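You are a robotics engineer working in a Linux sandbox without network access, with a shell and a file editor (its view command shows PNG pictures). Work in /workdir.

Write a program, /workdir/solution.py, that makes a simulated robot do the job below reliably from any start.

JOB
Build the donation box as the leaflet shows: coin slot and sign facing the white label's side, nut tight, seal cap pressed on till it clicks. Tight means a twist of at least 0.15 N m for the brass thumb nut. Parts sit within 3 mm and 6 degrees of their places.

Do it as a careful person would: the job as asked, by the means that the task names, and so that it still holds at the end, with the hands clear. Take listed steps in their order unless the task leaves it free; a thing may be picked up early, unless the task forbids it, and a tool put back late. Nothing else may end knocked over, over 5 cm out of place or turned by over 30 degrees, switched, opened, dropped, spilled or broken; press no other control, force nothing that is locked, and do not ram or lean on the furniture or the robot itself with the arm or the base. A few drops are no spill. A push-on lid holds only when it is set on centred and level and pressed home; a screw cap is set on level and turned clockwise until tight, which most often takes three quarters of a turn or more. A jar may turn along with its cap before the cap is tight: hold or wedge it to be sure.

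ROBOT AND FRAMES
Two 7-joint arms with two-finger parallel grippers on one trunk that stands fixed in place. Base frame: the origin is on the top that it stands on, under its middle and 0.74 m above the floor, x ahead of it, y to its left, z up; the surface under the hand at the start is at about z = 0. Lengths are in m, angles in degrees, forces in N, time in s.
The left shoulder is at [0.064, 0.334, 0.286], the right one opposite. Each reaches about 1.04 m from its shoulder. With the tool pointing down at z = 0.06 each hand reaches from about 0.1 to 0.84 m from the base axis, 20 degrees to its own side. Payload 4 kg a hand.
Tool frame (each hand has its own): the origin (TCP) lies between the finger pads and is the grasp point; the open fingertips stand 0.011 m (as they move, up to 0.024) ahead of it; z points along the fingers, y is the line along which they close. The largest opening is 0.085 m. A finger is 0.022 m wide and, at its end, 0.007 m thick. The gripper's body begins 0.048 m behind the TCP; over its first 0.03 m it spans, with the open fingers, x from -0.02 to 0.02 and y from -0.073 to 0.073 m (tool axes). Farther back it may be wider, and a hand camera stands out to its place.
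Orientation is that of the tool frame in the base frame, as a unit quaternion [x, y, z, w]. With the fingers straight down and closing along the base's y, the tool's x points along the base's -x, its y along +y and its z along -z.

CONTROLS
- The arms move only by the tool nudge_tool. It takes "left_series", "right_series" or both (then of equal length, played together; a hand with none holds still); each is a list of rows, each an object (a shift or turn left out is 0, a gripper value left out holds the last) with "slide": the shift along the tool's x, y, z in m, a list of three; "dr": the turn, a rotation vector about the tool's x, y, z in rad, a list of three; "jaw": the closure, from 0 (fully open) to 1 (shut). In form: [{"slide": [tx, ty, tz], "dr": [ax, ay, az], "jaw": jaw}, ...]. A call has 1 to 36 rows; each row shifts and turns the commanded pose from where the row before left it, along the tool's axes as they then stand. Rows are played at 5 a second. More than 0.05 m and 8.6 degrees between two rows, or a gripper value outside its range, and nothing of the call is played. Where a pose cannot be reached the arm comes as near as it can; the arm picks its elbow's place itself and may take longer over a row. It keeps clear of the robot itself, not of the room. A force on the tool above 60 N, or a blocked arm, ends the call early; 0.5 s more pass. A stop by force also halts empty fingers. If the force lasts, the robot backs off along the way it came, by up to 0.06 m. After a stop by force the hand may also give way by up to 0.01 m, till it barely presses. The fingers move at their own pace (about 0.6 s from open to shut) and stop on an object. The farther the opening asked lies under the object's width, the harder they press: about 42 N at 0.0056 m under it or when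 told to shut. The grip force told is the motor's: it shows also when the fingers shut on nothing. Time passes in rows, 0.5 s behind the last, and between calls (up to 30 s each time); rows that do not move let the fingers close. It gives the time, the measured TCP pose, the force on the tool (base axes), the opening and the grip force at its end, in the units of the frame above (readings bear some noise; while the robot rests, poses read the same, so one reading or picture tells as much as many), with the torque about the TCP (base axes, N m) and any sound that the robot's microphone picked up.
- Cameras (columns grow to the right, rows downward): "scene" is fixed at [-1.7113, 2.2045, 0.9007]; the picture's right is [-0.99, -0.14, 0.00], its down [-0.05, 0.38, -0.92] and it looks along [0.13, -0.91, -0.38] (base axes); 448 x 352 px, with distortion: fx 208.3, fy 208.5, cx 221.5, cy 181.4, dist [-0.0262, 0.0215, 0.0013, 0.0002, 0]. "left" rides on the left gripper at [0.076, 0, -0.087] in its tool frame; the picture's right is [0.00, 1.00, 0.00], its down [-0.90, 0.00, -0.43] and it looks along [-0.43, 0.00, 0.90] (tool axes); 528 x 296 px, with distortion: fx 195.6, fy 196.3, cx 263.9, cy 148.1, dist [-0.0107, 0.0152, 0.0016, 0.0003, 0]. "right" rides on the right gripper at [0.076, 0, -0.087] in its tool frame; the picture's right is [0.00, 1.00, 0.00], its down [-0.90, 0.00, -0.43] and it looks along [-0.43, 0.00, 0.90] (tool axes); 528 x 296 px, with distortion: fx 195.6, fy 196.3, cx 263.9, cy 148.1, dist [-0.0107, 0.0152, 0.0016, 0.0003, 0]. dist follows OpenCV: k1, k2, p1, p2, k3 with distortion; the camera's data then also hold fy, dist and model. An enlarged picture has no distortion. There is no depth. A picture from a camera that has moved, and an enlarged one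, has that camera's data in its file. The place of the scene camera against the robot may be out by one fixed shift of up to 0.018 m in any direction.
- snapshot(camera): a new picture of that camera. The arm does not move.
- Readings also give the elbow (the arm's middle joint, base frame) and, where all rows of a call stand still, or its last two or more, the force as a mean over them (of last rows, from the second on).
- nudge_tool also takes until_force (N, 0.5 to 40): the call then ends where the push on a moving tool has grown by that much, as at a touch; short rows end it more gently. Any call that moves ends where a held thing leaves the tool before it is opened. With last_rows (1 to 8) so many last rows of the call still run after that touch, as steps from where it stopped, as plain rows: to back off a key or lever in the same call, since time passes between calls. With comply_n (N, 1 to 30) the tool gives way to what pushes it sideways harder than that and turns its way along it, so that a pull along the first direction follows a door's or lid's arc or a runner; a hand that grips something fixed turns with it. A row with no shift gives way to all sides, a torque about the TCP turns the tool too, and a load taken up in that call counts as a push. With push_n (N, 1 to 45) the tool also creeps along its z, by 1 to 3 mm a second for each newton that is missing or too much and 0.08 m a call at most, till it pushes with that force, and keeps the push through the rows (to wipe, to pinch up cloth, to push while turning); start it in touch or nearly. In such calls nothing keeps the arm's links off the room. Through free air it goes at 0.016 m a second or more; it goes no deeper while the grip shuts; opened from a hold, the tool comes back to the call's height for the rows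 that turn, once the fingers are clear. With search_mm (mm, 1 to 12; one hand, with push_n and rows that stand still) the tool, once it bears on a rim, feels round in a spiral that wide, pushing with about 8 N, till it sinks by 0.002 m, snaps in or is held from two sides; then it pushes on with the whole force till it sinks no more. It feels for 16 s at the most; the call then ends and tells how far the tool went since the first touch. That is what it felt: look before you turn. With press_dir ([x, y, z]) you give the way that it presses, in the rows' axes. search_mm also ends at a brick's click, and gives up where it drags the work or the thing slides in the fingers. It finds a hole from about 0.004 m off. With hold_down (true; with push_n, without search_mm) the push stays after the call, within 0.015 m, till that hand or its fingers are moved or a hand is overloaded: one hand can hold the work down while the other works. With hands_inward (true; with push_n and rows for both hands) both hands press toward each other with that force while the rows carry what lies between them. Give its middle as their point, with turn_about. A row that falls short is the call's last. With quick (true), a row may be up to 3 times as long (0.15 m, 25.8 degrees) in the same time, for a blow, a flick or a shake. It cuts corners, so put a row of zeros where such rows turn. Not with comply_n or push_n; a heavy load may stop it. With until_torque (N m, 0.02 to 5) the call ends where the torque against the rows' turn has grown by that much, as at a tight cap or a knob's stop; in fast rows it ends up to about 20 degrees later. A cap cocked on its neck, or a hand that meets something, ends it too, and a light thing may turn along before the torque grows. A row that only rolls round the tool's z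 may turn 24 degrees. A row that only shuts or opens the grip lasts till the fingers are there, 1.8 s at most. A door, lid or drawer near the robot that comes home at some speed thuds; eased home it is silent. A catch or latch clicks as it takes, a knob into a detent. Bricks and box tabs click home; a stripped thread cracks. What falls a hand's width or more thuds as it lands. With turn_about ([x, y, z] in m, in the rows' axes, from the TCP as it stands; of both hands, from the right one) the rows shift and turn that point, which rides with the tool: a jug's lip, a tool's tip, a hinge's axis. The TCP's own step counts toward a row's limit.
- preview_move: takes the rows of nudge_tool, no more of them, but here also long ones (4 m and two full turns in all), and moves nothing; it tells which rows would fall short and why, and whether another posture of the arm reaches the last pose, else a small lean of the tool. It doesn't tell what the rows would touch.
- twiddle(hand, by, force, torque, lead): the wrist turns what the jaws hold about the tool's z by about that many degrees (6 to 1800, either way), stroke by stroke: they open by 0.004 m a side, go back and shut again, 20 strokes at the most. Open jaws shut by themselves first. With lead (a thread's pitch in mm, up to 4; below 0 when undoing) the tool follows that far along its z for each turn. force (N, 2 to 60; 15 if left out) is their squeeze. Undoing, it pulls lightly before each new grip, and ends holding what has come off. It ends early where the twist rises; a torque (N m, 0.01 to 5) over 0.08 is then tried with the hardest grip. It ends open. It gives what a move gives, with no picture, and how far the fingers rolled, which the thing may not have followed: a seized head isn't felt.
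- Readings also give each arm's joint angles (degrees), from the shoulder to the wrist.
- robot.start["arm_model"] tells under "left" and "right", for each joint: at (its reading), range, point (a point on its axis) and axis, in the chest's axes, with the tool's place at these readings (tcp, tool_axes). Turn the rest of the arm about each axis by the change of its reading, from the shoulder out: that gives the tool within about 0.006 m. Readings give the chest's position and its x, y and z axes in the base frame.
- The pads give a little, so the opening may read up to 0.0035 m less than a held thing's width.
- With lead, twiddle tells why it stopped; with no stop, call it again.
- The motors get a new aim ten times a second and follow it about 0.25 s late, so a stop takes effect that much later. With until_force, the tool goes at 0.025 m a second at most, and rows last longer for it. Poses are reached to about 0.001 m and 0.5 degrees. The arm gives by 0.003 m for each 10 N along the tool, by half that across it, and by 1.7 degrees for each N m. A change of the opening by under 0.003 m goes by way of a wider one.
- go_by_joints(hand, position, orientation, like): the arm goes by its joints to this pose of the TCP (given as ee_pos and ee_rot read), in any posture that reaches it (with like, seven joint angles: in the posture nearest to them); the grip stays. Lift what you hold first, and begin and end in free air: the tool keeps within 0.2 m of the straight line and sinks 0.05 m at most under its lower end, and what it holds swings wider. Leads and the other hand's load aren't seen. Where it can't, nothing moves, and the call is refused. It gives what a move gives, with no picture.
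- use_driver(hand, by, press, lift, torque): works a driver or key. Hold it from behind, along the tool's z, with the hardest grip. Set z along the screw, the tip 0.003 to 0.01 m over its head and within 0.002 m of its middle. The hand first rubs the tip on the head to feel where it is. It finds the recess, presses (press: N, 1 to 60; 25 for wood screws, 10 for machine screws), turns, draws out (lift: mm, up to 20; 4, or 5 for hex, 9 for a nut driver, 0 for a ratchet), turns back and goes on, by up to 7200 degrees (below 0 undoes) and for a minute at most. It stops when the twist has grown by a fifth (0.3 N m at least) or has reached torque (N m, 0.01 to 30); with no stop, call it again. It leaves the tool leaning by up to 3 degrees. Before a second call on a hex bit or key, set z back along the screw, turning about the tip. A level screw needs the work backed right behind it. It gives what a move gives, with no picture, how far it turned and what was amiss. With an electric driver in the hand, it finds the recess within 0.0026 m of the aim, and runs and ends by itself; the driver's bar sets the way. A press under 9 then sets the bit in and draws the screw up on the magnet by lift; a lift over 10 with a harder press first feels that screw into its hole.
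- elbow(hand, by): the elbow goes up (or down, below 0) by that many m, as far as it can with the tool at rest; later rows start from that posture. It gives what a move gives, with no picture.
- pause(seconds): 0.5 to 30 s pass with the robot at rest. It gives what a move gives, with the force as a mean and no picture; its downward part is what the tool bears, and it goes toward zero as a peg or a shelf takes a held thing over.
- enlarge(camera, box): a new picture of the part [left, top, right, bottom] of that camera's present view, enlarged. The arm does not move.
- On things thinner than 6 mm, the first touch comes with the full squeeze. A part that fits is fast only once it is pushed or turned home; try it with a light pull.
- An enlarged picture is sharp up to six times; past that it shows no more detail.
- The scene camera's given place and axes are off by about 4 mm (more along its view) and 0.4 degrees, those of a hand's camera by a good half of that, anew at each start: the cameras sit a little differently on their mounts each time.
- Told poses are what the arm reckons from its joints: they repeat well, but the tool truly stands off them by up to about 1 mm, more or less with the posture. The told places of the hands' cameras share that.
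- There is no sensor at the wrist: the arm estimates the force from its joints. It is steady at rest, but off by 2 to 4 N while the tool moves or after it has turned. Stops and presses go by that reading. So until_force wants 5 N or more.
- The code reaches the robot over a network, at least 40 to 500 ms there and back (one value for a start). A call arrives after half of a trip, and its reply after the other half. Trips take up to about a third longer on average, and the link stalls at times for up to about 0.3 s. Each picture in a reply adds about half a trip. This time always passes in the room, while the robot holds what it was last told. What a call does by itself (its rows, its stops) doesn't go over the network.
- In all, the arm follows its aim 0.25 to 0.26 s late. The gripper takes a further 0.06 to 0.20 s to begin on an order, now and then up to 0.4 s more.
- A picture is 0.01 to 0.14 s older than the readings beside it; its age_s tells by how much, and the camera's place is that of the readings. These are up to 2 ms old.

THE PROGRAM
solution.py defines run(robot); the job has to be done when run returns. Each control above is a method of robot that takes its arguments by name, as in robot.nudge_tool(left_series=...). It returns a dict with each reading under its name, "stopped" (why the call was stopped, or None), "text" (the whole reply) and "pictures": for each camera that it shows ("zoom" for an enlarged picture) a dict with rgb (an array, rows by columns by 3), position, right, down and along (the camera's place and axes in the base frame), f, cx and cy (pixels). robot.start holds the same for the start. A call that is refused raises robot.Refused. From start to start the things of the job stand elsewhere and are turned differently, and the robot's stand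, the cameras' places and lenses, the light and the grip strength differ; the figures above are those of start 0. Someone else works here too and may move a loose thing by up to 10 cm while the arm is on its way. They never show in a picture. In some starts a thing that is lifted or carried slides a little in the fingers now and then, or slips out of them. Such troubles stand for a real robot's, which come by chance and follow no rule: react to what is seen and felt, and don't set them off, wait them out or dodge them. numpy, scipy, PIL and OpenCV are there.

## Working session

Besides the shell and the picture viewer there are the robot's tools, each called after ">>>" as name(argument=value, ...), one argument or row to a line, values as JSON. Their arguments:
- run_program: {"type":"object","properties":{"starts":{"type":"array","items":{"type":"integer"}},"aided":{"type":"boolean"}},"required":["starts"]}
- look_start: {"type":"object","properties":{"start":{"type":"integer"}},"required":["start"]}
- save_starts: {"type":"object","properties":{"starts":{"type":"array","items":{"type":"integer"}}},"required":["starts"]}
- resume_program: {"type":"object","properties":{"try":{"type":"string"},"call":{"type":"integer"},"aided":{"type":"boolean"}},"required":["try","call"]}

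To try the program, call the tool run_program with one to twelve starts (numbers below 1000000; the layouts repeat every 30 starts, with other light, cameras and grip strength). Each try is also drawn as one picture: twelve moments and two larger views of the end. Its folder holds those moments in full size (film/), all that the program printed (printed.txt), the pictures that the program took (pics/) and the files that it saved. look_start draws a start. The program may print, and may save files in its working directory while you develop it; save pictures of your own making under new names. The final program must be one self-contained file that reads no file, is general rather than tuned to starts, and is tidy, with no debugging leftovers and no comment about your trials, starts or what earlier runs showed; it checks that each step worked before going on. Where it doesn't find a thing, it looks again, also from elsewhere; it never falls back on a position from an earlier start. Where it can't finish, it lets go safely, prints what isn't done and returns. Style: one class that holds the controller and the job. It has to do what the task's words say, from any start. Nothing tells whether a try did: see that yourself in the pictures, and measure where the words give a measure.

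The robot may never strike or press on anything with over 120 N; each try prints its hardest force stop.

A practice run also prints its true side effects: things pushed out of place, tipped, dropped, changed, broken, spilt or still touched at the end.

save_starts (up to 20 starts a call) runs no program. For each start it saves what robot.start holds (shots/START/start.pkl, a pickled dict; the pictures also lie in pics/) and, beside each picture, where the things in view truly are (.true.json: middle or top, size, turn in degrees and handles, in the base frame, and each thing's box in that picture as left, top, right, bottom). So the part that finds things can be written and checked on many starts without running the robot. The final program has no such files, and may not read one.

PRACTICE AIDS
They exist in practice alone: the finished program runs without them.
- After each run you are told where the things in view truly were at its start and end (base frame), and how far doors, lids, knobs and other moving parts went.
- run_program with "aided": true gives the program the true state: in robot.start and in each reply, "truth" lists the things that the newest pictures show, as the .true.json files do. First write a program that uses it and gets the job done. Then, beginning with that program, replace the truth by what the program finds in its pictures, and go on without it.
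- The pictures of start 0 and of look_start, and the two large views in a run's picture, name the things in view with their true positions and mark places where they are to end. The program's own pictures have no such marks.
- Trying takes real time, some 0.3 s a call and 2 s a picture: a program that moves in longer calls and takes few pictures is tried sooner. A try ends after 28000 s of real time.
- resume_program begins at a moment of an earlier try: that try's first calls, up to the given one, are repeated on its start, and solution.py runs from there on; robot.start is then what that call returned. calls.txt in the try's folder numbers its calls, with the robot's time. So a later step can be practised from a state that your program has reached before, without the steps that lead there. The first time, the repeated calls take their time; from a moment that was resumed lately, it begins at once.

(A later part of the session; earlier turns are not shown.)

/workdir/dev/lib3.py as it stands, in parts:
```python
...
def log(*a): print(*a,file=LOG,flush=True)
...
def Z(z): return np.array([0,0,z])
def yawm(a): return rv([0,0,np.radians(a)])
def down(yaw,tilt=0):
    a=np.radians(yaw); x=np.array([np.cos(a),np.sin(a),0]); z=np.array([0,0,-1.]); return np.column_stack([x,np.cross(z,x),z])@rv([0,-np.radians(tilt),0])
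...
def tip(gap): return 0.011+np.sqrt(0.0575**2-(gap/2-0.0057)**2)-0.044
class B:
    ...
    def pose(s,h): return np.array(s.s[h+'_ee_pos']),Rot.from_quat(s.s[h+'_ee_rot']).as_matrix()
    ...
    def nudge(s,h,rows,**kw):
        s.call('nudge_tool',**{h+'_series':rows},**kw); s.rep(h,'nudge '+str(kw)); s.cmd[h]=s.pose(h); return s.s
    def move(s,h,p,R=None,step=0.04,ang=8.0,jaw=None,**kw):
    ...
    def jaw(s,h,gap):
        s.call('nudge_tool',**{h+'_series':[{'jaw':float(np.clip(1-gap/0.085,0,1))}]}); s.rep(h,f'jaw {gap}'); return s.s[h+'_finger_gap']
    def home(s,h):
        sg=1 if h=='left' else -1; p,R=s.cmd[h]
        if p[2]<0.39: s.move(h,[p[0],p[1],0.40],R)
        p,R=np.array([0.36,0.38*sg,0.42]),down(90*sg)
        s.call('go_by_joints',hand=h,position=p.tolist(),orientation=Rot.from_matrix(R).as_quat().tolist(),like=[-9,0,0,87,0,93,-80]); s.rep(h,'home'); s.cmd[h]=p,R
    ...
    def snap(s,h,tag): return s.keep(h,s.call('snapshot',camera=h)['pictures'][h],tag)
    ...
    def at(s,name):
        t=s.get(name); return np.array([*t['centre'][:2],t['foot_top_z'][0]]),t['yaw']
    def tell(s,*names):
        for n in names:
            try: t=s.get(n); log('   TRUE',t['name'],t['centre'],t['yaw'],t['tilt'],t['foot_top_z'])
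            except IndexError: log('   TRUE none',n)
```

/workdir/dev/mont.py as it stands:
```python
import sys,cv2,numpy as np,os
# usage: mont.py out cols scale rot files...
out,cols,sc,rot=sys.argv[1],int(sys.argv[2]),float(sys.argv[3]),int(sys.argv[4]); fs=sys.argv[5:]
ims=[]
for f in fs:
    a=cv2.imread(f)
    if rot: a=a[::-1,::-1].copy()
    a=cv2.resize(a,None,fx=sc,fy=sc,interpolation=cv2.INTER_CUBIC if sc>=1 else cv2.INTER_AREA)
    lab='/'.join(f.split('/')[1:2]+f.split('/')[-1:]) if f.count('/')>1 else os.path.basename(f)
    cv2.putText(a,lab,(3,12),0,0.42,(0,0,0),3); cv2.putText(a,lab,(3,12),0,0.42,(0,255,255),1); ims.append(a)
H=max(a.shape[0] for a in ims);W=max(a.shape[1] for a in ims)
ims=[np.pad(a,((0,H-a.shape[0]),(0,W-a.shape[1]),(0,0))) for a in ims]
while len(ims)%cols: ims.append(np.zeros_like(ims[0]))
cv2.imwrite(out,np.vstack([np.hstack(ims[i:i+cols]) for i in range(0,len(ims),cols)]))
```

```bash
cd /workdir; cut -c1-230 runs/009_start15/log.txt; python3 dev/mont.py tmp/a.png 3 1 0 runs/009_start15/z*.png
```

```text
move l [0.6625 0.1416 0.2584] err [-0.   0.1  0.4] [-0.1  0.1  0.1] F [-1.4, -1.6, -0.7] M [-0.02, -0.2, -0.02] gap 0.0296 0.1 j [18, 38, -21, 72, 45, 66, -83] t 60.8  
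move r [ 0.4998 -0.1361  0.2218] err [-0.2  0.5 -0.3] [-0.1  0.1  0.1] F [-3.6, 1.0, -1.4] M [0.04, -0.48, 0.08] gap 0.0853 0.1 j [-14, 29, -24, 99, -30, 54, -79] t 63.6  
move l [0.6623 0.1415 0.1382] err [-0.2  0.   0.2] [ 0.1 -0.   0. ] F [-0.6, 0.0, -1.3] M [-0.17, -0.14, 0.13] gap 0.0296 0.0 j [20, 45, -17, 82, 52, 52, -96] t 65.1  
move{'until_force': 8} l [0.6619 0.1422 0.1082] err [-0.6  0.7  0.2] [0.  0.1 0.1] F [0.1, -0.3, 1.3] M [0.06, 0.08, 0.13] gap 0.0296 0.1 j [21, 47, -16, 84, 54, 49, -99] t 67.2  
jaw 0 l [0.6618 0.1422 0.1079]  F [0.3, -0.3, 0.3] M [0.11, 0.06, 0.15] gap 0.0029 34.8 j [21, 47, -16, 84, 54, 49, -99] t 68.7  
   TRUE clear coin case [0.651, 0.182, 0.055] 122.0 0 [0.0, 0.11]
move l [0.6618 0.141  0.3185] err [-0.7 -0.5  0.5] [-0.1  0.2 -0. ] F [1.7, -1.0, -2.2] M [0.2, 0.19, 0.02] gap 0.0029 35.5 j [18, 36, -22, 65, 42, 73, -77] t 70.8  
pause{'seconds': 1} l [0.6621 0.1413 0.3181]  F [0.3, -1.4, -1.6] M [0.21, 0.04, -0.01] gap 0.0029 34.8 j [18, 36, -22, 65, 42, 73, -77] t 72.5  
   TRUE clear coin case [0.652, 0.181, 0.265] 122.0 0 [0.21, 0.32]
move l [ 0.4902 -0.0495  0.3137] err [ 0.1  0.8 -1.3] [ 0.3  0.2 -0.1] F [0.1, -0.4, 0.2] M [-0.02, 0.21, -0.01] gap 0.0029 35.6 j [34, 28, -33, 80, 46, 68, -80] t 74.8  
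   TRUE clear coin case [0.5, -0.01, 0.261] 93.0 0 [0.206, 0.316]
   TRUE donation box base [0.5, -0.011, 0.096] 93.0 0 [0.007, 0.185]
move l [ 0.49   -0.0488  0.1505] err [-0.1  1.5 -0.5] [ 0.4 -0.1 -0. ] F [0.6, -0.5, -1.5] M [0.13, 0.11, -0.07] gap 0.0029 34.9 j [39, 38, -25, 96, 60, 49, -101] t 76.9  
   TRUE clear coin case [0.5, -0.009, 0.098] 93.0 0 [0.042, 0.153]
   TRUE donation box base [0.5, -0.011, 0.096] 93.0 0 [0.007, 0.185]
OFFSET 0 0
move l [ 0.4901 -0.0489  0.1507] err [ 0.   1.4 -0.3] [ 0.4 -0.1 -0. ] F [0.2, 0.0, -1.4] M [0.06, 0.06, -0.11] gap 0.0029 35.1 j [39, 38, -25, 96, 60, 49, -101] t 78.3  
move{'until_force': 8} l [ 0.4899 -0.0504  0.1389] err [-0.2 -0.1  5.9] [ 0.3 -0.  -0.1] F [-0.9, -0.8, 0.4] M [-0.09, 0.07, 0.12] gap 0.0029 34.9 j [39, 39, -24, 96, 61, 48, -102] t 80.3 ["stopped in row 5 (left hand): the force 
move l [ 0.49   -0.0489  0.1523] err [ 0.1  1.5 -0.6] [ 0.4 -0.   0.1] F [-0.5, -0.6, -1.4] M [-0.13, -0.1, 0.03] gap 0.0029 34.6 j [39, 38, -25, 96, 59, 50, -101] t 81.1  
OFFSET 1.5 0
move l [ 0.4914 -0.0495  0.1506] err [-0.2  0.8 -0.4] [ 0.4 -0.   0.1] F [-2.0, -0.4, -1.7] M [-0.2, -0.29, 0.12] gap 0.0029 35.2 j [39, 38, -25, 96, 59, 49, -101] t 82.0  
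move{'until_force': 8} l [ 0.4919 -0.05    0.1468] err [ 0.3  0.3 13.8] [ 0.4 -0.   0.1] F [1.8, -0.3, 0.8] M [0.09, 0.38, 0.15] gap 0.0029 35.1 j [39, 39, -24, 96, 60, 49, -101] t 83.5 ["stopped in row 4 (left hand): the force on
move l [ 0.4914 -0.0494  0.1606] err [-0.5  0.6 -0.2] [ 0.4 -0.   0.1] F [2.9, -0.4, -2.0] M [0.12, 0.28, 0.08] gap 0.0029 34.9 j [38, 37, -25, 95, 58, 50, -99] t 84.4  
OFFSET -1.5 0
move l [ 0.4876 -0.0494  0.1512] err [-1.   0.9  0.2] [ 0.4 -0.1 -0. ] F [1.7, 0.0, -1.2] M [0.15, 0.27, 0.1] gap 0.0029 35.0 j [39, 38, -24, 96, 59, 49, -101] t 85.3  
move{'until_force': 8} l [ 0.4889 -0.0507  0.1387] err [ 0.3 -0.4  5.7] [ 0.3 -0.  -0.2] F [-1.2, -1.3, 1.8] M [-0.02, -0.07, 0.05] gap 0.0029 34.8 j [40, 39, -23, 97, 60, 48, -102] t 87.2 ["stopped in row 5 (left hand): the force
move l [ 0.4883 -0.0498  0.1523] err [-0.6  0.9 -0.4] [ 0.4 -0.   0.1] F [0.3, -0.4, -2.0] M [-0.15, -0.08, -0.09] gap 0.0029 35.5 j [39, 38, -24, 96, 58, 49, -100] t 88.1  
OFFSET 0 1.5
move l [ 0.4893 -0.048   0.1513] err [-0.8  0.8  0.3] [ 0.4 -0.1  0.1] F [-1.2, -2.8, -0.8] M [0.18, -0.23, 0.14] gap 0.0029 35.1 j [39, 38, -24, 96, 59, 49, -101] t 88.9  
move{'until_force': 8} l [ 0.4893 -0.0482  0.1469] err [-0.8  0.6 13.9] [ 0.4 -0.   0.1] F [1.3, 1.1, 0.4] M [-0.09, 0.35, -0.04] gap 0.0029 35.0 j [40, 38, -23, 96, 59, 48, -101] t 90.5 ["stopped in row 4 (left hand): the force o
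move l [ 0.4893 -0.0477  0.1608] err [ 0.   0.5 -0.1] [ 0.4 -0.   0.1] F [2.4, 0.3, -1.9] M [0.0, 0.35, -0.21] gap 0.0029 34.9 j [39, 37, -24, 96, 58, 50, -99] t 91.3  
OFFSET 0 -1.5
move l [ 0.4895 -0.0514  0.1501] err [-0.6  0.4 -0.9] [ 0.3 -0.2 -0.1] F [-0.1, 2.2, -0.2] M [-0.26, 0.18, -0.14] gap 0.0029 35.2 j [40, 38, -23, 96, 59, 49, -100] t 92.2  
move{'until_force': 8} l [ 0.4897 -0.0513  0.1392] err [-0.4  0.5  6.2] [ 0.5 -0.   0.1] F [0.1, -1.0, 0.9] M [0.11, -0.03, 0.14] gap 0.0029 35.2 j [40, 39, -22, 96, 60, 48, -102] t 94.1 ["stopped in row 5 (left hand): the force o
move l [ 0.4897 -0.0513  0.1522] err [ 0.  0. -1.] [ 0.4 -0.   0.1] F [1.8, -1.1, -1.8] M [0.09, 0.11, 0.01] gap 0.0029 35.5 j [40, 38, -23, 96, 58, 49, -100] t 95.0  
OFFSET 2.5 0
move l [ 0.4927 -0.0499  0.1503] err [ 0.1  0.4 -0.7] [ 0.4 -0.  -0. ] F [0.4, -1.1, 0.0] M [-0.02, 0.03, 0.03] gap 0.0029 35.2 j [40, 38, -23, 96, 58, 48, -100] t 95.9  
move{'until_force': 8} l [ 0.4931 -0.0507  0.1469] err [ 0.5 -0.4 13.9] [ 0.5 -0.   0.1] F [0.9, 1.4, -0.1] M [-0.04, 0.25, -0.07] gap 0.0029 35.6 j [40, 38, -23, 96, 58, 48, -100] t 97.4 ["stopped in row 4 (left hand): the force 
move l [ 0.4928 -0.0496  0.1605] err [-0.3  1.1 -0.4] [ 0.4 -0.1  0.1] F [0.8, -1.0, -3.9] M [0.18, -0.07, -0.06] gap 0.0029 35.3 j [39, 37, -23, 95, 57, 49, -98] t 98.3  
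OFFSET -2.5 0
move l [ 0.4874 -0.0498  0.151 ] err [-0.2  0.5  0. ] [ 0.4 -0.1  0.1] F [0.9, 0.0, -2.3] M [0.09, 0.08, 0.02] gap 0.0029 35.1 j [40, 38, -23, 96, 58, 48, -100] t 99.1  
move{'until_force': 8} l [ 0.4882 -0.05    0.1392] err [0.6 0.3 6.2] [ 0.2 -0.6 -0.3] F [1.0, -0.4, -0.3] M [-0.04, -0.29, 0.01] gap 0.0029 35.6 j [41, 38, -21, 98, 60, 46, -103] t 101.1 ["stopped in row 5 (left hand): the force o
move l [ 0.4865 -0.05    0.1519] err [-1.7  0.  -1.3] [ 0.2 -0.2 -0.2] F [0.1, 0.0, -2.0] M [-0.12, 0.13, 0.01] gap 0.0029 35.0 j [41, 37, -22, 96, 58, 48, -100] t 102.0  
OFFSET 0 2.5
move l [ 0.4911 -0.0474  0.1521] err [1.  0.4 1.1] [ 0.2 -0.3 -0.2] F [-0.5, -0.5, -0.7] M [-0.2, 0.02, 0.16] gap 0.0029 34.8 j [40, 37, -22, 96, 58, 48, -100] t 102.8  
move{'until_force': 8} l [ 0.4911 -0.0479  0.1469] err [ 1.  -0.1 13.9] [ 0.3 -0.1 -0.2] F [-0.1, 0.1, 0.2] M [0.03, -0.14, -0.02] gap 0.0029 34.8 j [40, 38, -22, 97, 58, 47, -100] t 104.4 ["stopped in row 4 (left hand): the force
move l [ 0.4905 -0.0477  0.1607] err [-0.6  0.2 -0.2] [ 0.2 -0.2 -0.2] F [0.8, 0.1, -1.8] M [-0.07, 0.15, -0.21] gap 0.0029 35.0 j [40, 36, -22, 96, 57, 48, -98] t 105.3  
OFFSET 0 -2.5
move l [ 0.4899 -0.0519  0.1512] err [-0.2  0.9  0.2] [ 0.1 -0.2  0. ] F [0.1, -0.1, -0.5] M [0.04, 0.22, -0.09] gap 0.0029 35.0 j [41, 38, -22, 96, 58, 48, -100] t 106.2  
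move{'until_force': 8} l [ 0.4897 -0.0521  0.1389] err [-0.4  0.7  5.9] [ 0.7 -0.1 -0.2] F [-0.6, 1.5, 0.3] M [0.04, -0.06, 0.01] gap 0.0029 35.2 j [42, 39, -21, 96, 59, 47, -101] t 108.1 ["stopped in row 5 (left hand): the force 
move l [ 0.4905 -0.0521  0.1521] err [ 0.8  0.  -0.8] [ 0.3  0.2 -0.2] F [1.5, 0.6, -1.9] M [-0.08, -0.01, -0.07] gap 0.0029 35.3 j [41, 38, -22, 95, 57, 48, -99] t 109.0  
   TRUE clear coin case [0.5, -0.013, 0.1] 93.0 1 [0.045, 0.156]
   TRUE donation box base [0.5, -0.011, 0.096] 93.0 0 [0.007, 0.185]
```

View /workdir/tmp/a.png

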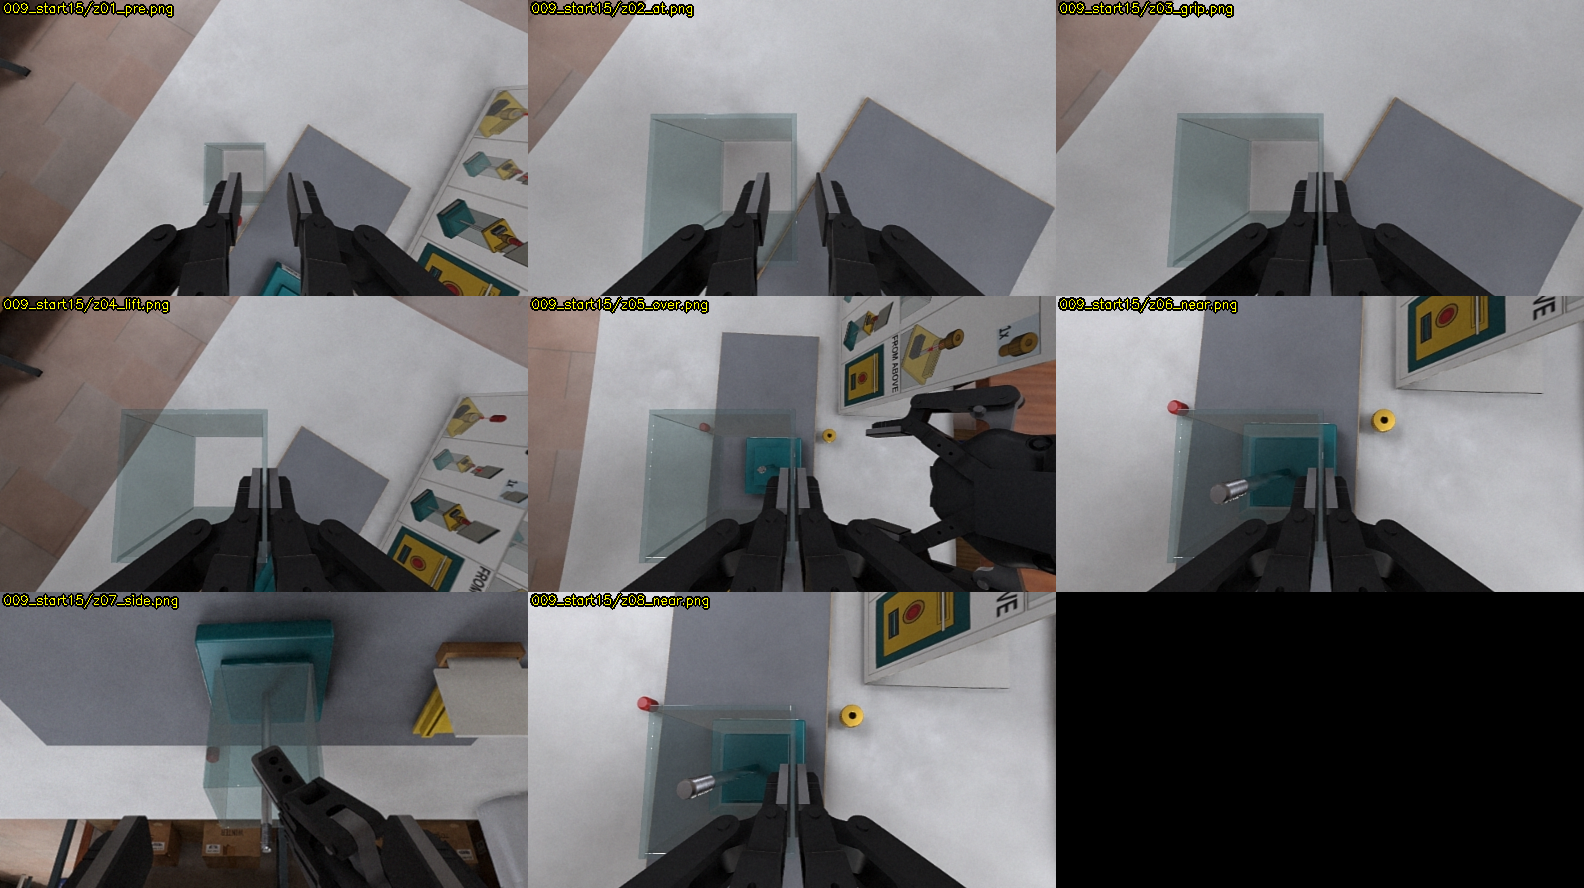

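```bash
cd /workdir; cat > dev/e7.py <<'EOF'
def run(robot):
    b=B(robot); h='left'
    p,by=np.array([0.5,-0.0106,0.007]),3
    g=np.array([-0.012,-0.0391,0.108]); at=p+yawm(by)@g; R=down(by,-30)
    b.home('right')
    for dx,dy in ((2.5,0),(0,2.5),(2,2),(-4,2)):
        o=np.array([dx,dy,0])/1000; log('OFFSET',dx,dy)
        b.move(h,at+o+Z(0.036),R); b.move(h,at+o+Z(0.018),step=0.004,until_force=6)
        b.nudge(h,[{}]*5,push_n=10,search_mm=6,press_dir=(R.T@[0,0,-1]).tolist())
        b.snap(h,'search'); b.tell('case','box base')
        if dx!=-4: b.by(h,Z(0.014))
    b.jaw(h,0.03); b.by(h,Z(0.12)); b.snap(h,'near'); b.tell('case','box base')
EOF
cat dev/lib3.py dev/e7.py > solution.py; tail -3 runs/009_start15/calls.txt
```

```text
66 108.1 s nudge_tool
67 109.0 s nudge_tool
68 109.2 s snapshot
```

>>> resume_program(
  try="009_start15",
  call=67,
  aided=true,
)

```text
start 15: the program ran to its end; ended at 173 s after 24 calls; force stops 0; side effects: none; picture: runs/010_start15/film.png
truly, at the start (base frame, m): donation box base middle [0.51, 0.05, 0.096], turned -180.0 degrees; clear coin case middle [0.652, 0.181, 0.055], turned 122.0 degrees; coin slot lid middle [0.287, 0.033, 0.02], turned -87.0 degrees; appeal sign middle [0.31, -0.035, 0.055], turned -180.0 degrees; brass thumb nut middle [0.567, -0.121, 0.013], turned 32.0 degrees; red seal cap middle [0.572, 0.143, 0.009], turned 155.0 degrees; sponge middle [0.45, -0.46, 0.076]; grey work board middle [0.51, 0.015, 0.011], turned -180.0 degrees; battery middle [0.46, -0.538, 0.085], turned 157.0 degrees; battery middle [0.5, -0.538, 0.085], turned 133.0 degrees; candlestick middle [0.3, -0.56, 0.138], turned 90.0 degrees
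truly, at the end (base frame, m): donation box base middle [0.498, -0.007, 0.096], turned 90.0 degrees; clear coin case middle [0.593, 0.059, 0.062], turned 124.0 degrees; coin slot lid middle [0.287, 0.033, 0.02], turned -87.0 degrees; appeal sign middle [0.31, -0.035, 0.055], turned -180.0 degrees; brass thumb nut middle [0.567, -0.121, 0.013], turned 32.0 degrees; red seal cap middle [0.572, 0.143, 0.009], turned 155.0 degrees; grey work board middle [0.51, 0.015, 0.011], turned -180.0 degrees; candlestick middle [0.3, -0.56, 0.138], turned 90.0 degrees; sponge middle [0.45, -0.46, 0.076]; battery middle [0.46, -0.538, 0.085], turned 157.0 degrees; donation box leaflet middle [0.827, -0.233, 0.133], turned -179.0 degrees; battery middle [0.5, -0.538, 0.085], turned 133.0 degrees; book middle [0.128, -0.552, 0.126], turned -177.0 degrees; book middle [0.129, -0.546, 0.102], turned 178.0 degrees; china owl middle [0.27, -0.69, 0.114], turned 90.0 degrees
```

```bash
cd /workdir; cut -c1-600 runs/010_start15/log.txt; python3 dev/mont.py tmp/a.png 3 1 0 runs/010_start15/z*.png
```

```text
move r [ 0.4994 -0.1371  0.3995] err [-0.6 -0.7 -0.5] [-0.2  0.  -0. ] F [-3.2, 2.5, -1.1] M [-0.23, -0.34, 0.09] gap 0.0853 0.1 j [-13, 19, -21, 78, -28, 80, -94] t 112.2  
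home r [ 0.3596 -0.3804  0.4202]  F [-1.4, 2.4, -2.2] M [-0.11, 0.09, 0.19] gap 0.0853 0.0 j [-14, -1, -4, 87, 0, 94, -80] t 114.6  
OFFSET 2.5 0
move l [ 0.4919 -0.0506  0.1511] err [-0.7 -0.3  0.1] [-0.2 -0.2 -0.4] F [0.7, -1.1, -0.3] M [0.27, -0.1, -0.09] gap 0.0 32.5 j [40, 38, -23, 96, 58, 48, -100] t 115.7  
move{'until_force': 6} l [ 0.4922 -0.0509  0.1327] err [-0.4 -0.6 -0.3] [-0.2 -0.2 -0.4] F [1.1, 2.1, 0.8] M [-0.32, 0.33, -0.03] gap 0.0 32.7 j [40, 39, -22, 97, 60, 46, -102] t 117.4  
nudge {'push_n': 10, 'search_mm': 6, 'press_dir': [-0.49999999999999994, 0.0, 0.8660254037844387]} l [ 0.4919 -0.054   0.0584]  F [0.7, 0.1, 0.2] M [-0.04, 0.13, 0.09] gap 0.0 31.7 j [45, 46, -15, 100, 70, 38, -115] t 124.2 ['the left tool went since the first touch: [-0.0005, -0.0012, -0.0053]', 'stopped in row 5 (left hand): it sank and bears again, or is held from two sides; the commanded pose is now the measured one'] 
   TRUE clear coin case [0.593, 0.059, 0.062] 124.0 73 [0.007, 0.116]
   TRUE donation box base [0.5, -0.01, 0.096] 92.0 0 [0.007, 0.185]
move l [ 0.492  -0.0535  0.0723] err [ 0.1  0.5 -0.1] [-0.   0.1  0.1] F [2.0, 2.4, -1.1] M [-0.34, 0.22, -0.21] gap 0.0 31.8 j [44, 45, -16, 100, 68, 39, -112] t 125.3  
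OFFSET 0 2.5
move l [ 0.49   -0.0478  0.1511] err [-0.1 -0.   0.1] [-0.2  0.1 -0.1] F [1.7, 1.0, -0.6] M [-0.15, 0.3, -0.01] gap 0.0 32.4 j [41, 37, -21, 97, 57, 47, -99] t 126.4  
move{'until_force': 6} l [ 0.4902 -0.0483  0.1325] err [ 0.1 -0.5 -0.5] [-0.1  0.1 -0.2] F [-0.7, 0.0, 0.4] M [0.01, -0.07, 0.18] gap 0.0 32.1 j [42, 39, -20, 98, 59, 45, -102] t 128.1  
nudge {'push_n': 10, 'search_mm': 6, 'press_dir': [-0.49999999999999994, 0.0, 0.8660254037844387]} l [ 0.4846 -0.0546  0.0581]  F [-1.3, -1.4, 2.9] M [0.15, -0.13, 0.06] gap 0.0 32.4 j [47, 46, -13, 100, 68, 37, -114] t 138.9 ['the left tool went since the first touch: [-0.0046, -0.0061, -0.007]', 'stopped in row 5 (left hand): it sank and bears again, or is held from two sides; the commanded pose is now the measured one'] 
   TRUE clear coin case [0.593, 0.059, 0.062] 124.0 73 [0.007, 0.116]
   TRUE donation box base [0.5, -0.01, 0.096] 92.0 0 [0.007, 0.185]
move l [ 0.4847 -0.0537  0.0724] err [0.1 0.9 0.3] [-0.  -0.   0.1] F [-1.8, -0.8, 0.4] M [0.07, -0.33, -0.16] gap 0.0 32.4 j [46, 44, -14, 100, 66, 38, -112] t 140.1  
OFFSET 2 2
move l [ 0.4916 -0.0477  0.1506] err [-0.5  0.6 -0.4] [-0.2 -0.2 -0.2] F [-0.6, 0.1, -0.5] M [-0.06, -0.21, 0.07] gap 0.0 31.9 j [42, 37, -19, 97, 56, 46, -99] t 141.2  
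move{'until_force': 6} l [ 0.4918 -0.048   0.1329] err [-0.3  0.3 -0.1] [-0.2 -0.2 -0.1] F [0.8, -0.4, -0.8] M [0.13, -0.05, 0.14] gap 0.0 32.4 j [43, 38, -17, 98, 58, 44, -101] t 142.8  
nudge {'push_n': 10, 'search_mm': 6, 'press_dir': [-0.49999999999999994, 0.0, 0.8660254037844387]} l [ 0.4917 -0.0541  0.058 ]  F [-0.7, -0.6, 0.4] M [0.0, 0.0, -0.07] gap 0.0 32.0 j [48, 46, -11, 99, 65, 36, -112] t 153.9 ['the left tool went since the first touch: [-0.0006, -0.0061, -0.007]', 'stopped in row 5 (left hand): it sank and bears again, or is held from two sides; the commanded pose is now the measured one'] 
   TRUE clear coin case [0.593, 0.059, 0.062] 124.0 73 [0.007, 0.116]
   TRUE donation box base [0.5, -0.011, 0.096] 92.0 0 [0.007, 0.185]
move l [ 0.4911 -0.0544  0.0721] err [-0.6 -0.3  0.1] [0. 0. 0.] F [0.6, -1.1, -1.0] M [0.19, 0.06, -0.09] gap 0.0 32.1 j [47, 44, -12, 99, 64, 38, -110] t 155.1  
OFFSET -4 2
move l [ 0.4863 -0.0485  0.1514] err [ 0.2 -0.2  0.4] [-0.1  0.1 -0.1] F [2.3, 0.1, -1.0] M [0.06, 0.29, -0.1] gap 0.0 32.3 j [44, 36, -17, 97, 54, 45, -98] t 156.3  
move{'until_force': 6} l [ 0.4861 -0.0482  0.1326] err [ 0.   0.1 -0.4] [ 0.   0.2 -0. ] F [-2.1, -0.3, 1.7] M [-0.03, -0.18, 0.03] gap 0.0 32.1 j [45, 38, -16, 98, 56, 43, -101] t 157.9  
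nudge {'push_n': 10, 'search_mm': 6, 'press_dir': [-0.49999999999999994, 0.0, 0.8660254037844387]} l [ 0.4844 -0.0545  0.058 ]  F [-0.2, -1.9, 0.3] M [0.11, -0.12, 0.21] gap 0.0 31.6 j [50, 45, -8, 100, 64, 35, -112] t 169.2 ['the left tool went since the first touch: [-0.002, -0.0059, -0.0069]', 'stopped in row 5 (left hand): it sank and bears again, or is held from two sides; the commanded pose is now the measured one'] 
   TRUE clear coin case [0.593, 0.059, 0.062] 124.0 73 [0.007, 0.116]
   TRUE donation box base [0.5, -0.011, 0.096] 92.0 0 [0.007, 0.185]
jaw 0.03 l [ 0.4827 -0.0571  0.0574]  F [-1.9, -4.0, -1.2] M [-0.09, -0.18, 0.14] gap 0.0304 0.0 j [50, 45, -8, 100, 64, 35, -112] t 171.1  
move l [ 0.4845 -0.0542  0.1784] err [0.1 0.3 0.4] [-0.1  0.2  0.1] F [-0.2, -0.7, 1.2] M [0.02, -0.12, 0.13] gap 0.0299 0.0 j [45, 34, -16, 95, 50, 48, -94] t 172.4  
   TRUE clear coin case [0.593, 0.059, 0.062] 124.0 73 [0.007, 0.116]
   TRUE donation box base [0.498, -0.007, 0.096] 90.0 0 [0.007, 0.185]
```

View /workdir/tmp/a.png

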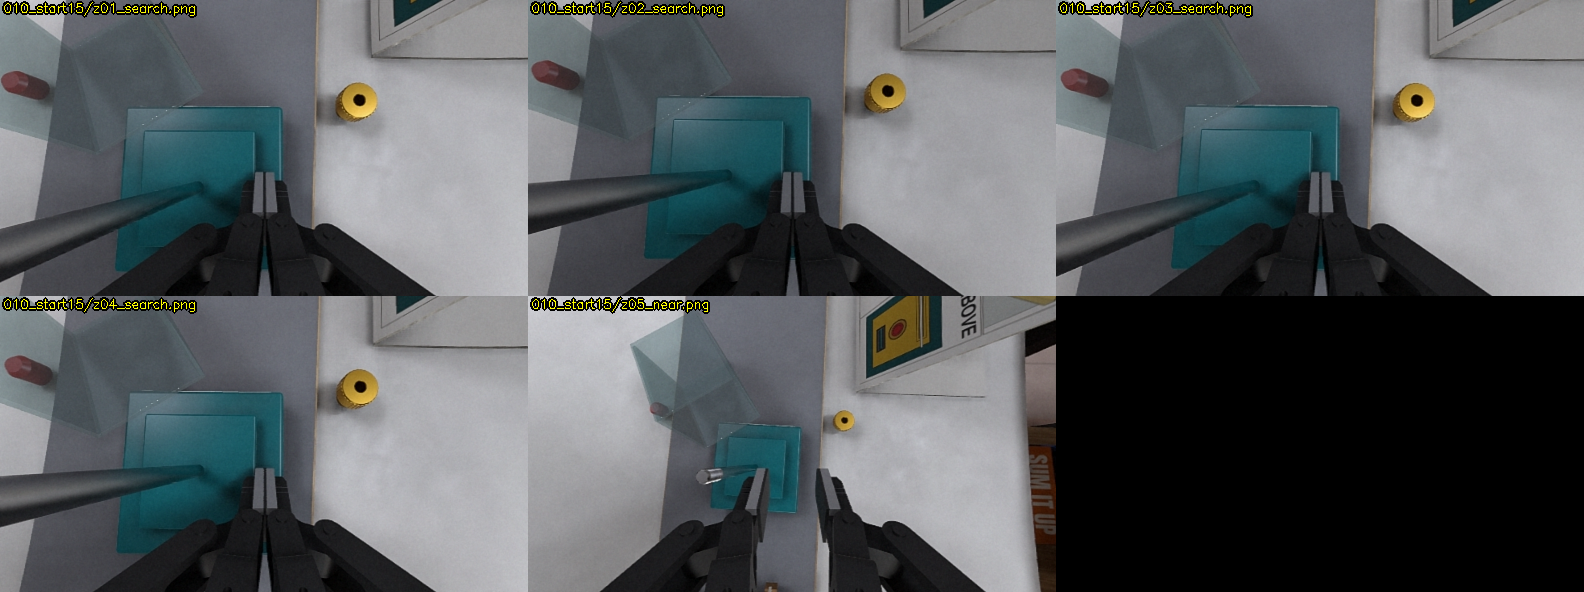

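```bash
cd /workdir; cat runs/010_start15/calls.txt | sed -n 25,50p; cat runs/010_start15/printed.txt | head; ls runs/010_start15 runs/010_start15/pics runs/010_start15/film; sed -n 25,50p runs/009_start15/calls.txt
```

```text
25 60.8 s nudge_tool
26 61.0 s snapshot
27 63.6 s nudge_tool
28 65.1 s nudge_tool
29 67.2 s nudge_tool
30 67.3 s snapshot
31 68.7 s nudge_tool
32 68.8 s snapshot
33 71.1 s nudge_tool
34 72.8 s pause
35 72.9 s snapshot
36 75.8 s nudge_tool
37 76.0 s snapshot
38 77.8 s nudge_tool
39 78.0 s snapshot
40 78.2 s enlarge
41 80.0 s nudge_tool
42 81.7 s nudge_tool
43 82.5 s nudge_tool
44 83.4 s nudge_tool
45 85.1 s nudge_tool
46 86.0 s nudge_tool
47 86.9 s nudge_tool
48 88.6 s nudge_tool
49 89.4 s nudge_tool
50 90.3 s nudge_tool
runs/010_start15:
calls.txt
film
film.png
log.txt
pics
printed.txt
solution.py
z01_search.pkl
z01_search.png
z02_search.pkl
z02_search.png
z03_search.pkl
z03_search.png
z04_search.pkl
z04_search.png
z05_near.pkl
z05_near.png

runs/010_start15/film:
00_57s.png
01_64s.png
02_76s.png
03_82s.png
04_87s.png
05_97s.png
06_103s.png
07_116s.png
08_124s.png
09_139s.png
10_169s.png
11_173s.png

runs/010_start15/pics:
094_left.json
094_left.png
100_left.json
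100_left.png
106_left.json
106_left.png
112_left.json
112_left.png
115_left.json
115_left.png
25 60.8 s nudge_tool
26 61.0 s snapshot
27 63.6 s nudge_tool
28 65.1 s nudge_tool
29 67.2 s nudge_tool
30 67.3 s snapshot
31 68.7 s nudge_tool
32 68.8 s snapshot
33 70.8 s nudge_tool
34 72.5 s pause
35 72.7 s snapshot
36 74.8 s nudge_tool
37 75.0 s snapshot
38 76.9 s nudge_tool
39 77.1 s snapshot
40 77.4 s enlarge
41 78.3 s nudge_tool
42 80.3 s nudge_tool
43 81.1 s nudge_tool
44 82.0 s nudge_tool
45 83.5 s nudge_tool
46 84.4 s nudge_tool
47 85.3 s nudge_tool
48 87.2 s nudge_tool
49 88.1 s nudge_tool
50 88.9 s nudge_tool
```

View /workdir/runs/010_start15/film.png

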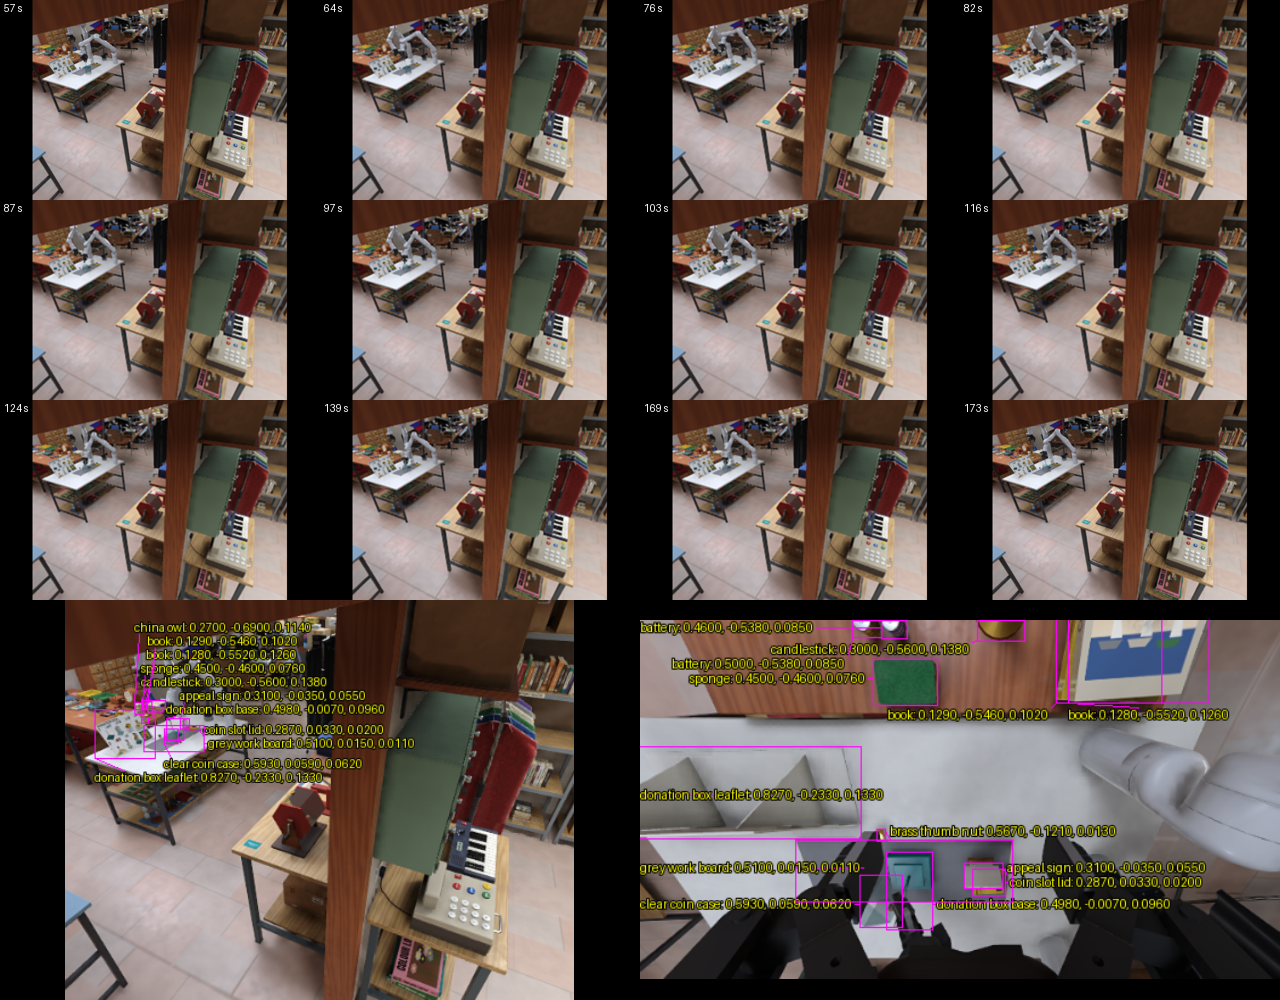

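```bash
cd /workdir; cat > dev/e8.py <<'EOF'
def best(h,yaws,p):
    az=np.degrees(np.arctan2(p[1]-(0.33 if h=='left' else -0.33),p[0]-0.06))
    return min(yaws,key=lambda y:abs((y-az+180)%360-180))
def case(b,h,p,by):
    c,cy=b.at('case'); cy=best(h,[cy+90*k for k in range(4)],c); y=best(h,[by+90*k for k in range(4)],p)
    g=np.array([-0.012,-0.0391,0.108]); R=down(y,-30); at=p+yawm(y)@g
    b.move(h,c+yawm(cy)@g+Z(0.15),down(cy,-30),jaw=0.65)
    b.move(h,c+yawm(cy)@g+Z(0.03)); b.move(h,c+yawm(cy)@g,step=0.005,until_force=8)
    b.jaw(h,0); b.by(h,Z(0.21)); b.move(h,at+Z(0.2),R)
    if b.s[h+'_finger_gap']<0.001: print('LOST case'); return False
    o=np.array([0.0025,0.002,0])
    b.move(h,at+o+Z(0.036)); b.move(h,at+o+Z(0.018),step=0.004,until_force=6)
    b.nudge(h,[{}]*5,push_n=10,search_mm=6,press_dir=(R.T@[0,0,-1]).tolist())
    b.jaw(h,0.03); b.by(h,Z(0.15)); b.snap(h,'case'); b.tell('case','box base'); return True
def lid(b,h,p,by):
    c,cy=b.at('lid'); k=best(h,[cy,cy+180],c)-cy
    g=np.array([0,0.0015,0.0126+0.002+tip(0.074)])
    b.move(h,c+yawm(cy)@g+Z(0.25),down(cy+k),jaw=0); b.move(h,c+yawm(cy)@g+Z(0.03)); b.move(h,c+yawm(cy)@g,step=0.005,until_force=8); b.snap(h,'lid')
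    b.jaw(h,0); b.by(h,Z(0.21)); b.snap(h,'lid'); at=p+yawm(by)@g
    b.move(h,at+Z(0.2),down(by+k))
    if b.s[h+'_finger_gap']<0.05: print('LOST lid'); return False
    b.move(h,at+Z(0.183)); b.snap(h,'lid'); b.tell('lid','box base')
    for dx,dy in ((0,0),(1.5,0),(-1.5,0),(0,1.5),(0,-1.5),(2.5,0),(-2.5,0),(0,2.5),(0,-2.5)):
        o=np.array([dx,dy,0])/1000; log('OFFSET',dx,dy)
        b.move(h,at+o+Z(0.183)); b.move(h,at+o+Z(0.168),step=0.004,until_force=6)
        b.move(h,at+o+Z(0.183))
    o=np.array([0.003,0.002,0]); b.move(h,at+o+Z(0.183)); b.move(h,at+o+Z(0.168),step=0.004,until_force=6)
    b.nudge(h,[{}]*5,push_n=10,search_mm=6); b.snap(h,'lid'); b.tell('lid','box base')
    q=b.cmd[h][0]; b.move(h,[q[0],q[1],at[2]+0.12],step=0.005,until_force=8)
    b.jaw(h,0.085); b.by(h,Z(0.15)); b.snap(h,'lid'); b.tell('lid','case','box base'); return True
def run(robot):
    b=B(robot); b.home('left'); b.home('right'); h='left'
    b.move(h,[0.50,0.05,0.40],down(90)); b.snap(h,'wide')
    p,by=b.at('box base')
    case(b,h,p,by) and lid(b,h,p,by)
EOF
cat dev/lib3.py dev/e8.py > solution.py
```

```text
(no output)
```

>>> run_program(
  starts=[15],
  aided=true,
)

```text
start 15: the program ran to its end; ended at 113 s after 63 calls; force stops 0; side effects: none; picture: runs/011_start15/film.png
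truly, at the start (base frame, m): donation box base middle [0.51, 0.05, 0.096], turned -180.0 degrees; clear coin case middle [0.652, 0.181, 0.055], turned 122.0 degrees; coin slot lid middle [0.287, 0.033, 0.02], turned -87.0 degrees; appeal sign middle [0.31, -0.035, 0.055], turned -180.0 degrees; brass thumb nut middle [0.567, -0.121, 0.013], turned 32.0 degrees; red seal cap middle [0.572, 0.143, 0.009], turned 155.0 degrees; sponge middle [0.45, -0.46, 0.076]; grey work board middle [0.51, 0.015, 0.011], turned -180.0 degrees; battery middle [0.46, -0.538, 0.085], turned 157.0 degrees; battery middle [0.5, -0.538, 0.085], turned 133.0 degrees; candlestick middle [0.3, -0.56, 0.138], turned 90.0 degrees
truly, at the end (base frame, m): donation box base middle [0.51, 0.05, 0.096], turned -180.0 degrees; clear coin case middle [0.51, 0.051, 0.086], turned -180.0 degrees; coin slot lid middle [0.51, 0.051, 0.147], turned -180.0 degrees; appeal sign middle [0.31, -0.035, 0.055], turned -180.0 degrees; brass thumb nut middle [0.567, -0.121, 0.013], turned 32.0 degrees; red seal cap middle [0.572, 0.143, 0.009], turned 155.0 degrees; grey work board middle [0.51, 0.015, 0.011], turned -180.0 degrees; candlestick middle [0.3, -0.56, 0.138], turned 90.0 degrees; sponge middle [0.45, -0.46, 0.076]; battery middle [0.46, -0.538, 0.085], turned 157.0 degrees; battery middle [0.5, -0.538, 0.085], turned 133.0 degrees; book middle [0.128, -0.552, 0.126], turned -177.0 degrees; book middle [0.129, -0.546, 0.102], turned 178.0 degrees; china owl middle [0.27, -0.69, 0.114], turned 90.0 degrees
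```

```bash
cd /workdir; cat > dev/sl.sh <<'EOF'
#!/bin/bash
# short log
sed -E "s/ j \[[^]]*\]//; s/ M \[[^]]*\]//; s/stopped in row ([0-9]+) \((left|right) hand\): /r\1 /; s/the force on the tool changed by as much as was asked/FORCE/; s/; the commanded pose[^'\"]*//; s/'press_dir': \[[^]]*\]//" "$@" | cut -c1-${W:-260}
EOF
chmod +x dev/sl.sh; dev/sl.sh runs/011_start15/log.txt | grep -v '^move l' ; python3 dev/mont.py tmp/a.png 3 1 0 runs/011_start15/z0[2-9]*.png
```

```text
home l [0.3599 0.3795 0.4198]  F [1.0, 2.4, -0.9] gap 0.0853 0.1 t 12.6  
move r [ 0.4153 -0.1977  0.4007] err [-0.1  0.3  0.7] [ 0.1 -0.1  0. ] F [-0.7, 1.0, -1.0] gap 0.0853 0.0 t 13.7  
home r [ 0.3599 -0.3801  0.4201]  F [-1.6, 1.7, -2.0] gap 0.0853 0.1 t 25.5  
move{'until_force': 8} l [0.6126 0.1697 0.1085] err [ 0.1 -0.8  0.5] [0.1 0.2 0.2] F [-0.1, 0.0, -0.3] gap 0.0296 0.0 t 37.4  
jaw 0 l [0.6127 0.1697 0.1085]  F [0.0, 0.0, 0.0] gap 0.0029 34.8 t 38.7  
move{'until_force': 6} l [0.5009 0.0123 0.1474] err [ 0.4 -0.6 14.4] [-0.1 -0.   0.1] F [-1.3, 2.2, 2.6] gap 0.0029 35.4 t 46.7 ["r4 FORCE's line, as far along as the tool got"] 
nudge {'push_n': 10, 'search_mm': 6, } l [0.4993 0.0112 0.1392]  F [-1.1, -0.1, 2.0] gap 0.0029 35.4 t 51.2 ['the left tool went since the first touch: [-0.0019, -0.0007, -0.0079]', 'r5 it sank and bears again, or is held from two sides'] 
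jaw 0.03 l [0.4993 0.0111 0.1392]  F [-0.2, 0.7, 2.0] gap 0.0299 0.1 t 52.5  
   TRUE clear coin case [0.51, 0.051, 0.086] -180.0 0 [0.031, 0.141]
   TRUE donation box base [0.51, 0.05, 0.096] -180.0 0 [0.007, 0.185]
move{'until_force': 8} l [0.2881 0.033  0.0373] err [-0.4 -0.1  0.5] [ 0.1 -0.1  0.2] F [0.6, -0.9, -0.6] gap 0.0853 0.2 t 61.7  
jaw 0 l [0.2882 0.0331 0.0375]  F [0.0, -0.6, -1.4] gap 0.0745 39.8 t 63.8  
   TRUE coin slot lid [0.51, 0.05, 0.203] 180.0 0 [0.19, 0.216]
   TRUE donation box base [0.51, 0.05, 0.096] -180.0 0 [0.007, 0.185]
OFFSET 0 0
move{'until_force': 6} l [0.5099 0.0485 0.2052] err [-0.1  0.   0.4] [ 0.  -0.1  0.1] F [0.1, 0.8, 0.2] gap 0.0745 39.7 t 72.5  
OFFSET 1.5 0
move{'until_force': 6} l [0.5111 0.0485 0.2057] err [-0.4  0.   0.9] [0.  0.  0.1] F [0.5, 0.0, -0.2] gap 0.0745 39.4 t 75.8  
OFFSET -1.5 0
move{'until_force': 6} l [0.5088 0.0483 0.2053] err [ 0.3 -0.2  0.5] [ 0.  -0.2  0.1] F [0.7, -1.8, -1.3] gap 0.0745 39.3 t 79.0  
OFFSET 0 1.5
move{'until_force': 6} l [0.5101 0.0495 0.2059] err [ 0.1 -0.5  1.1] [-0.1 -0.1  0.1] F [-1.3, -1.9, -0.6] gap 0.0745 39.4 t 82.2  
OFFSET 0 -1.5
move{'until_force': 6} l [0.5098 0.0473 0.2063] err [-0.2  0.3  1.5] [ 0.  -0.1  0.1] F [-0.3, 1.7, 0.0] gap 0.0745 40.1 t 85.5  
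OFFSET 2.5 0
move{'until_force': 6} l [0.5123 0.0488 0.2088] err [-0.2  0.3  4. ] [ 0.  -0.1  0.1] F [-1.2, 0.4, 1.9] gap 0.0745 39.8 t 89.2 ["r4 FORCE's line, as far along as the tool got"] 
OFFSET -2.5 0
move{'until_force': 6} l [0.5077 0.0475 0.2087] err [ 0.2 -1.   3.9] [ 0.  -0.1  0.1] F [-0.8, 0.0, 1.7] gap 0.0745 39.6 t 92.7 ["r4 FORCE's line, as far along as the tool got"] 
OFFSET 0 2.5
move{'until_force': 6} l [0.51   0.0513 0.2088] err [0.  0.3 4. ] [ 0.  -0.1  0.1] F [-0.2, 2.0, 2.7] gap 0.0745 39.9 t 96.1 ["r4 FORCE's line, as far along as the tool got"] 
OFFSET 0 -2.5
move{'until_force': 6} l [0.5102 0.0462 0.2086] err [0.2 0.2 3.8] [ 0.  -0.1  0.1] F [-1.8, 0.3, 1.9] gap 0.0745 39.7 t 99.6 ["r4 FORCE's line, as far along as the tool got"] 
move{'until_force': 6} l [0.5126 0.0513 0.2087] err [-0.4  0.8  3.9] [ 0.  -0.1  0.1] F [1.1, 1.0, 2.0] gap 0.0745 39.8 t 103.2 ["r4 FORCE's line, as far along as the tool got"] 
nudge {'push_n': 10, 'search_mm': 6} l [0.5103 0.0492 0.1886]  F [0.6, 0.2, 0.9] gap 0.0745 40.1 t 108.4 ['the left tool went since the first touch: [-0.0023, -0.0017, -0.02]', 'r5 it sank and bears again, or is held from two sides'] 
   TRUE coin slot lid [0.51, 0.051, 0.171] -180.0 0 [0.158, 0.185]
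   TRUE donation box base [0.51, 0.05, 0.096] -180.0 0 [0.007, 0.185]
move{'until_force': 8} l [0.5102 0.0492 0.1886] err [-0.1  0.  31.8] [0. 0. 0.] F [-1.4, -0.5, -0.1] gap 0.0745 39.8 t 109.9 ["r3 FORCE's line, as far along as the tool got"] 
jaw 0.085 l [0.5102 0.0492 0.1886]  F [-0.7, -0.4, -0.8] gap 0.0853 0.1 t 111.0  
   TRUE coin slot lid [0.51, 0.051, 0.147] -180.0 0 [0.134, 0.16]
   TRUE clear coin case [0.51, 0.051, 0.086] -180.0 0 [0.031, 0.141]
   TRUE donation box base [0.51, 0.05, 0.096] -180.0 0 [0.007, 0.185]
```

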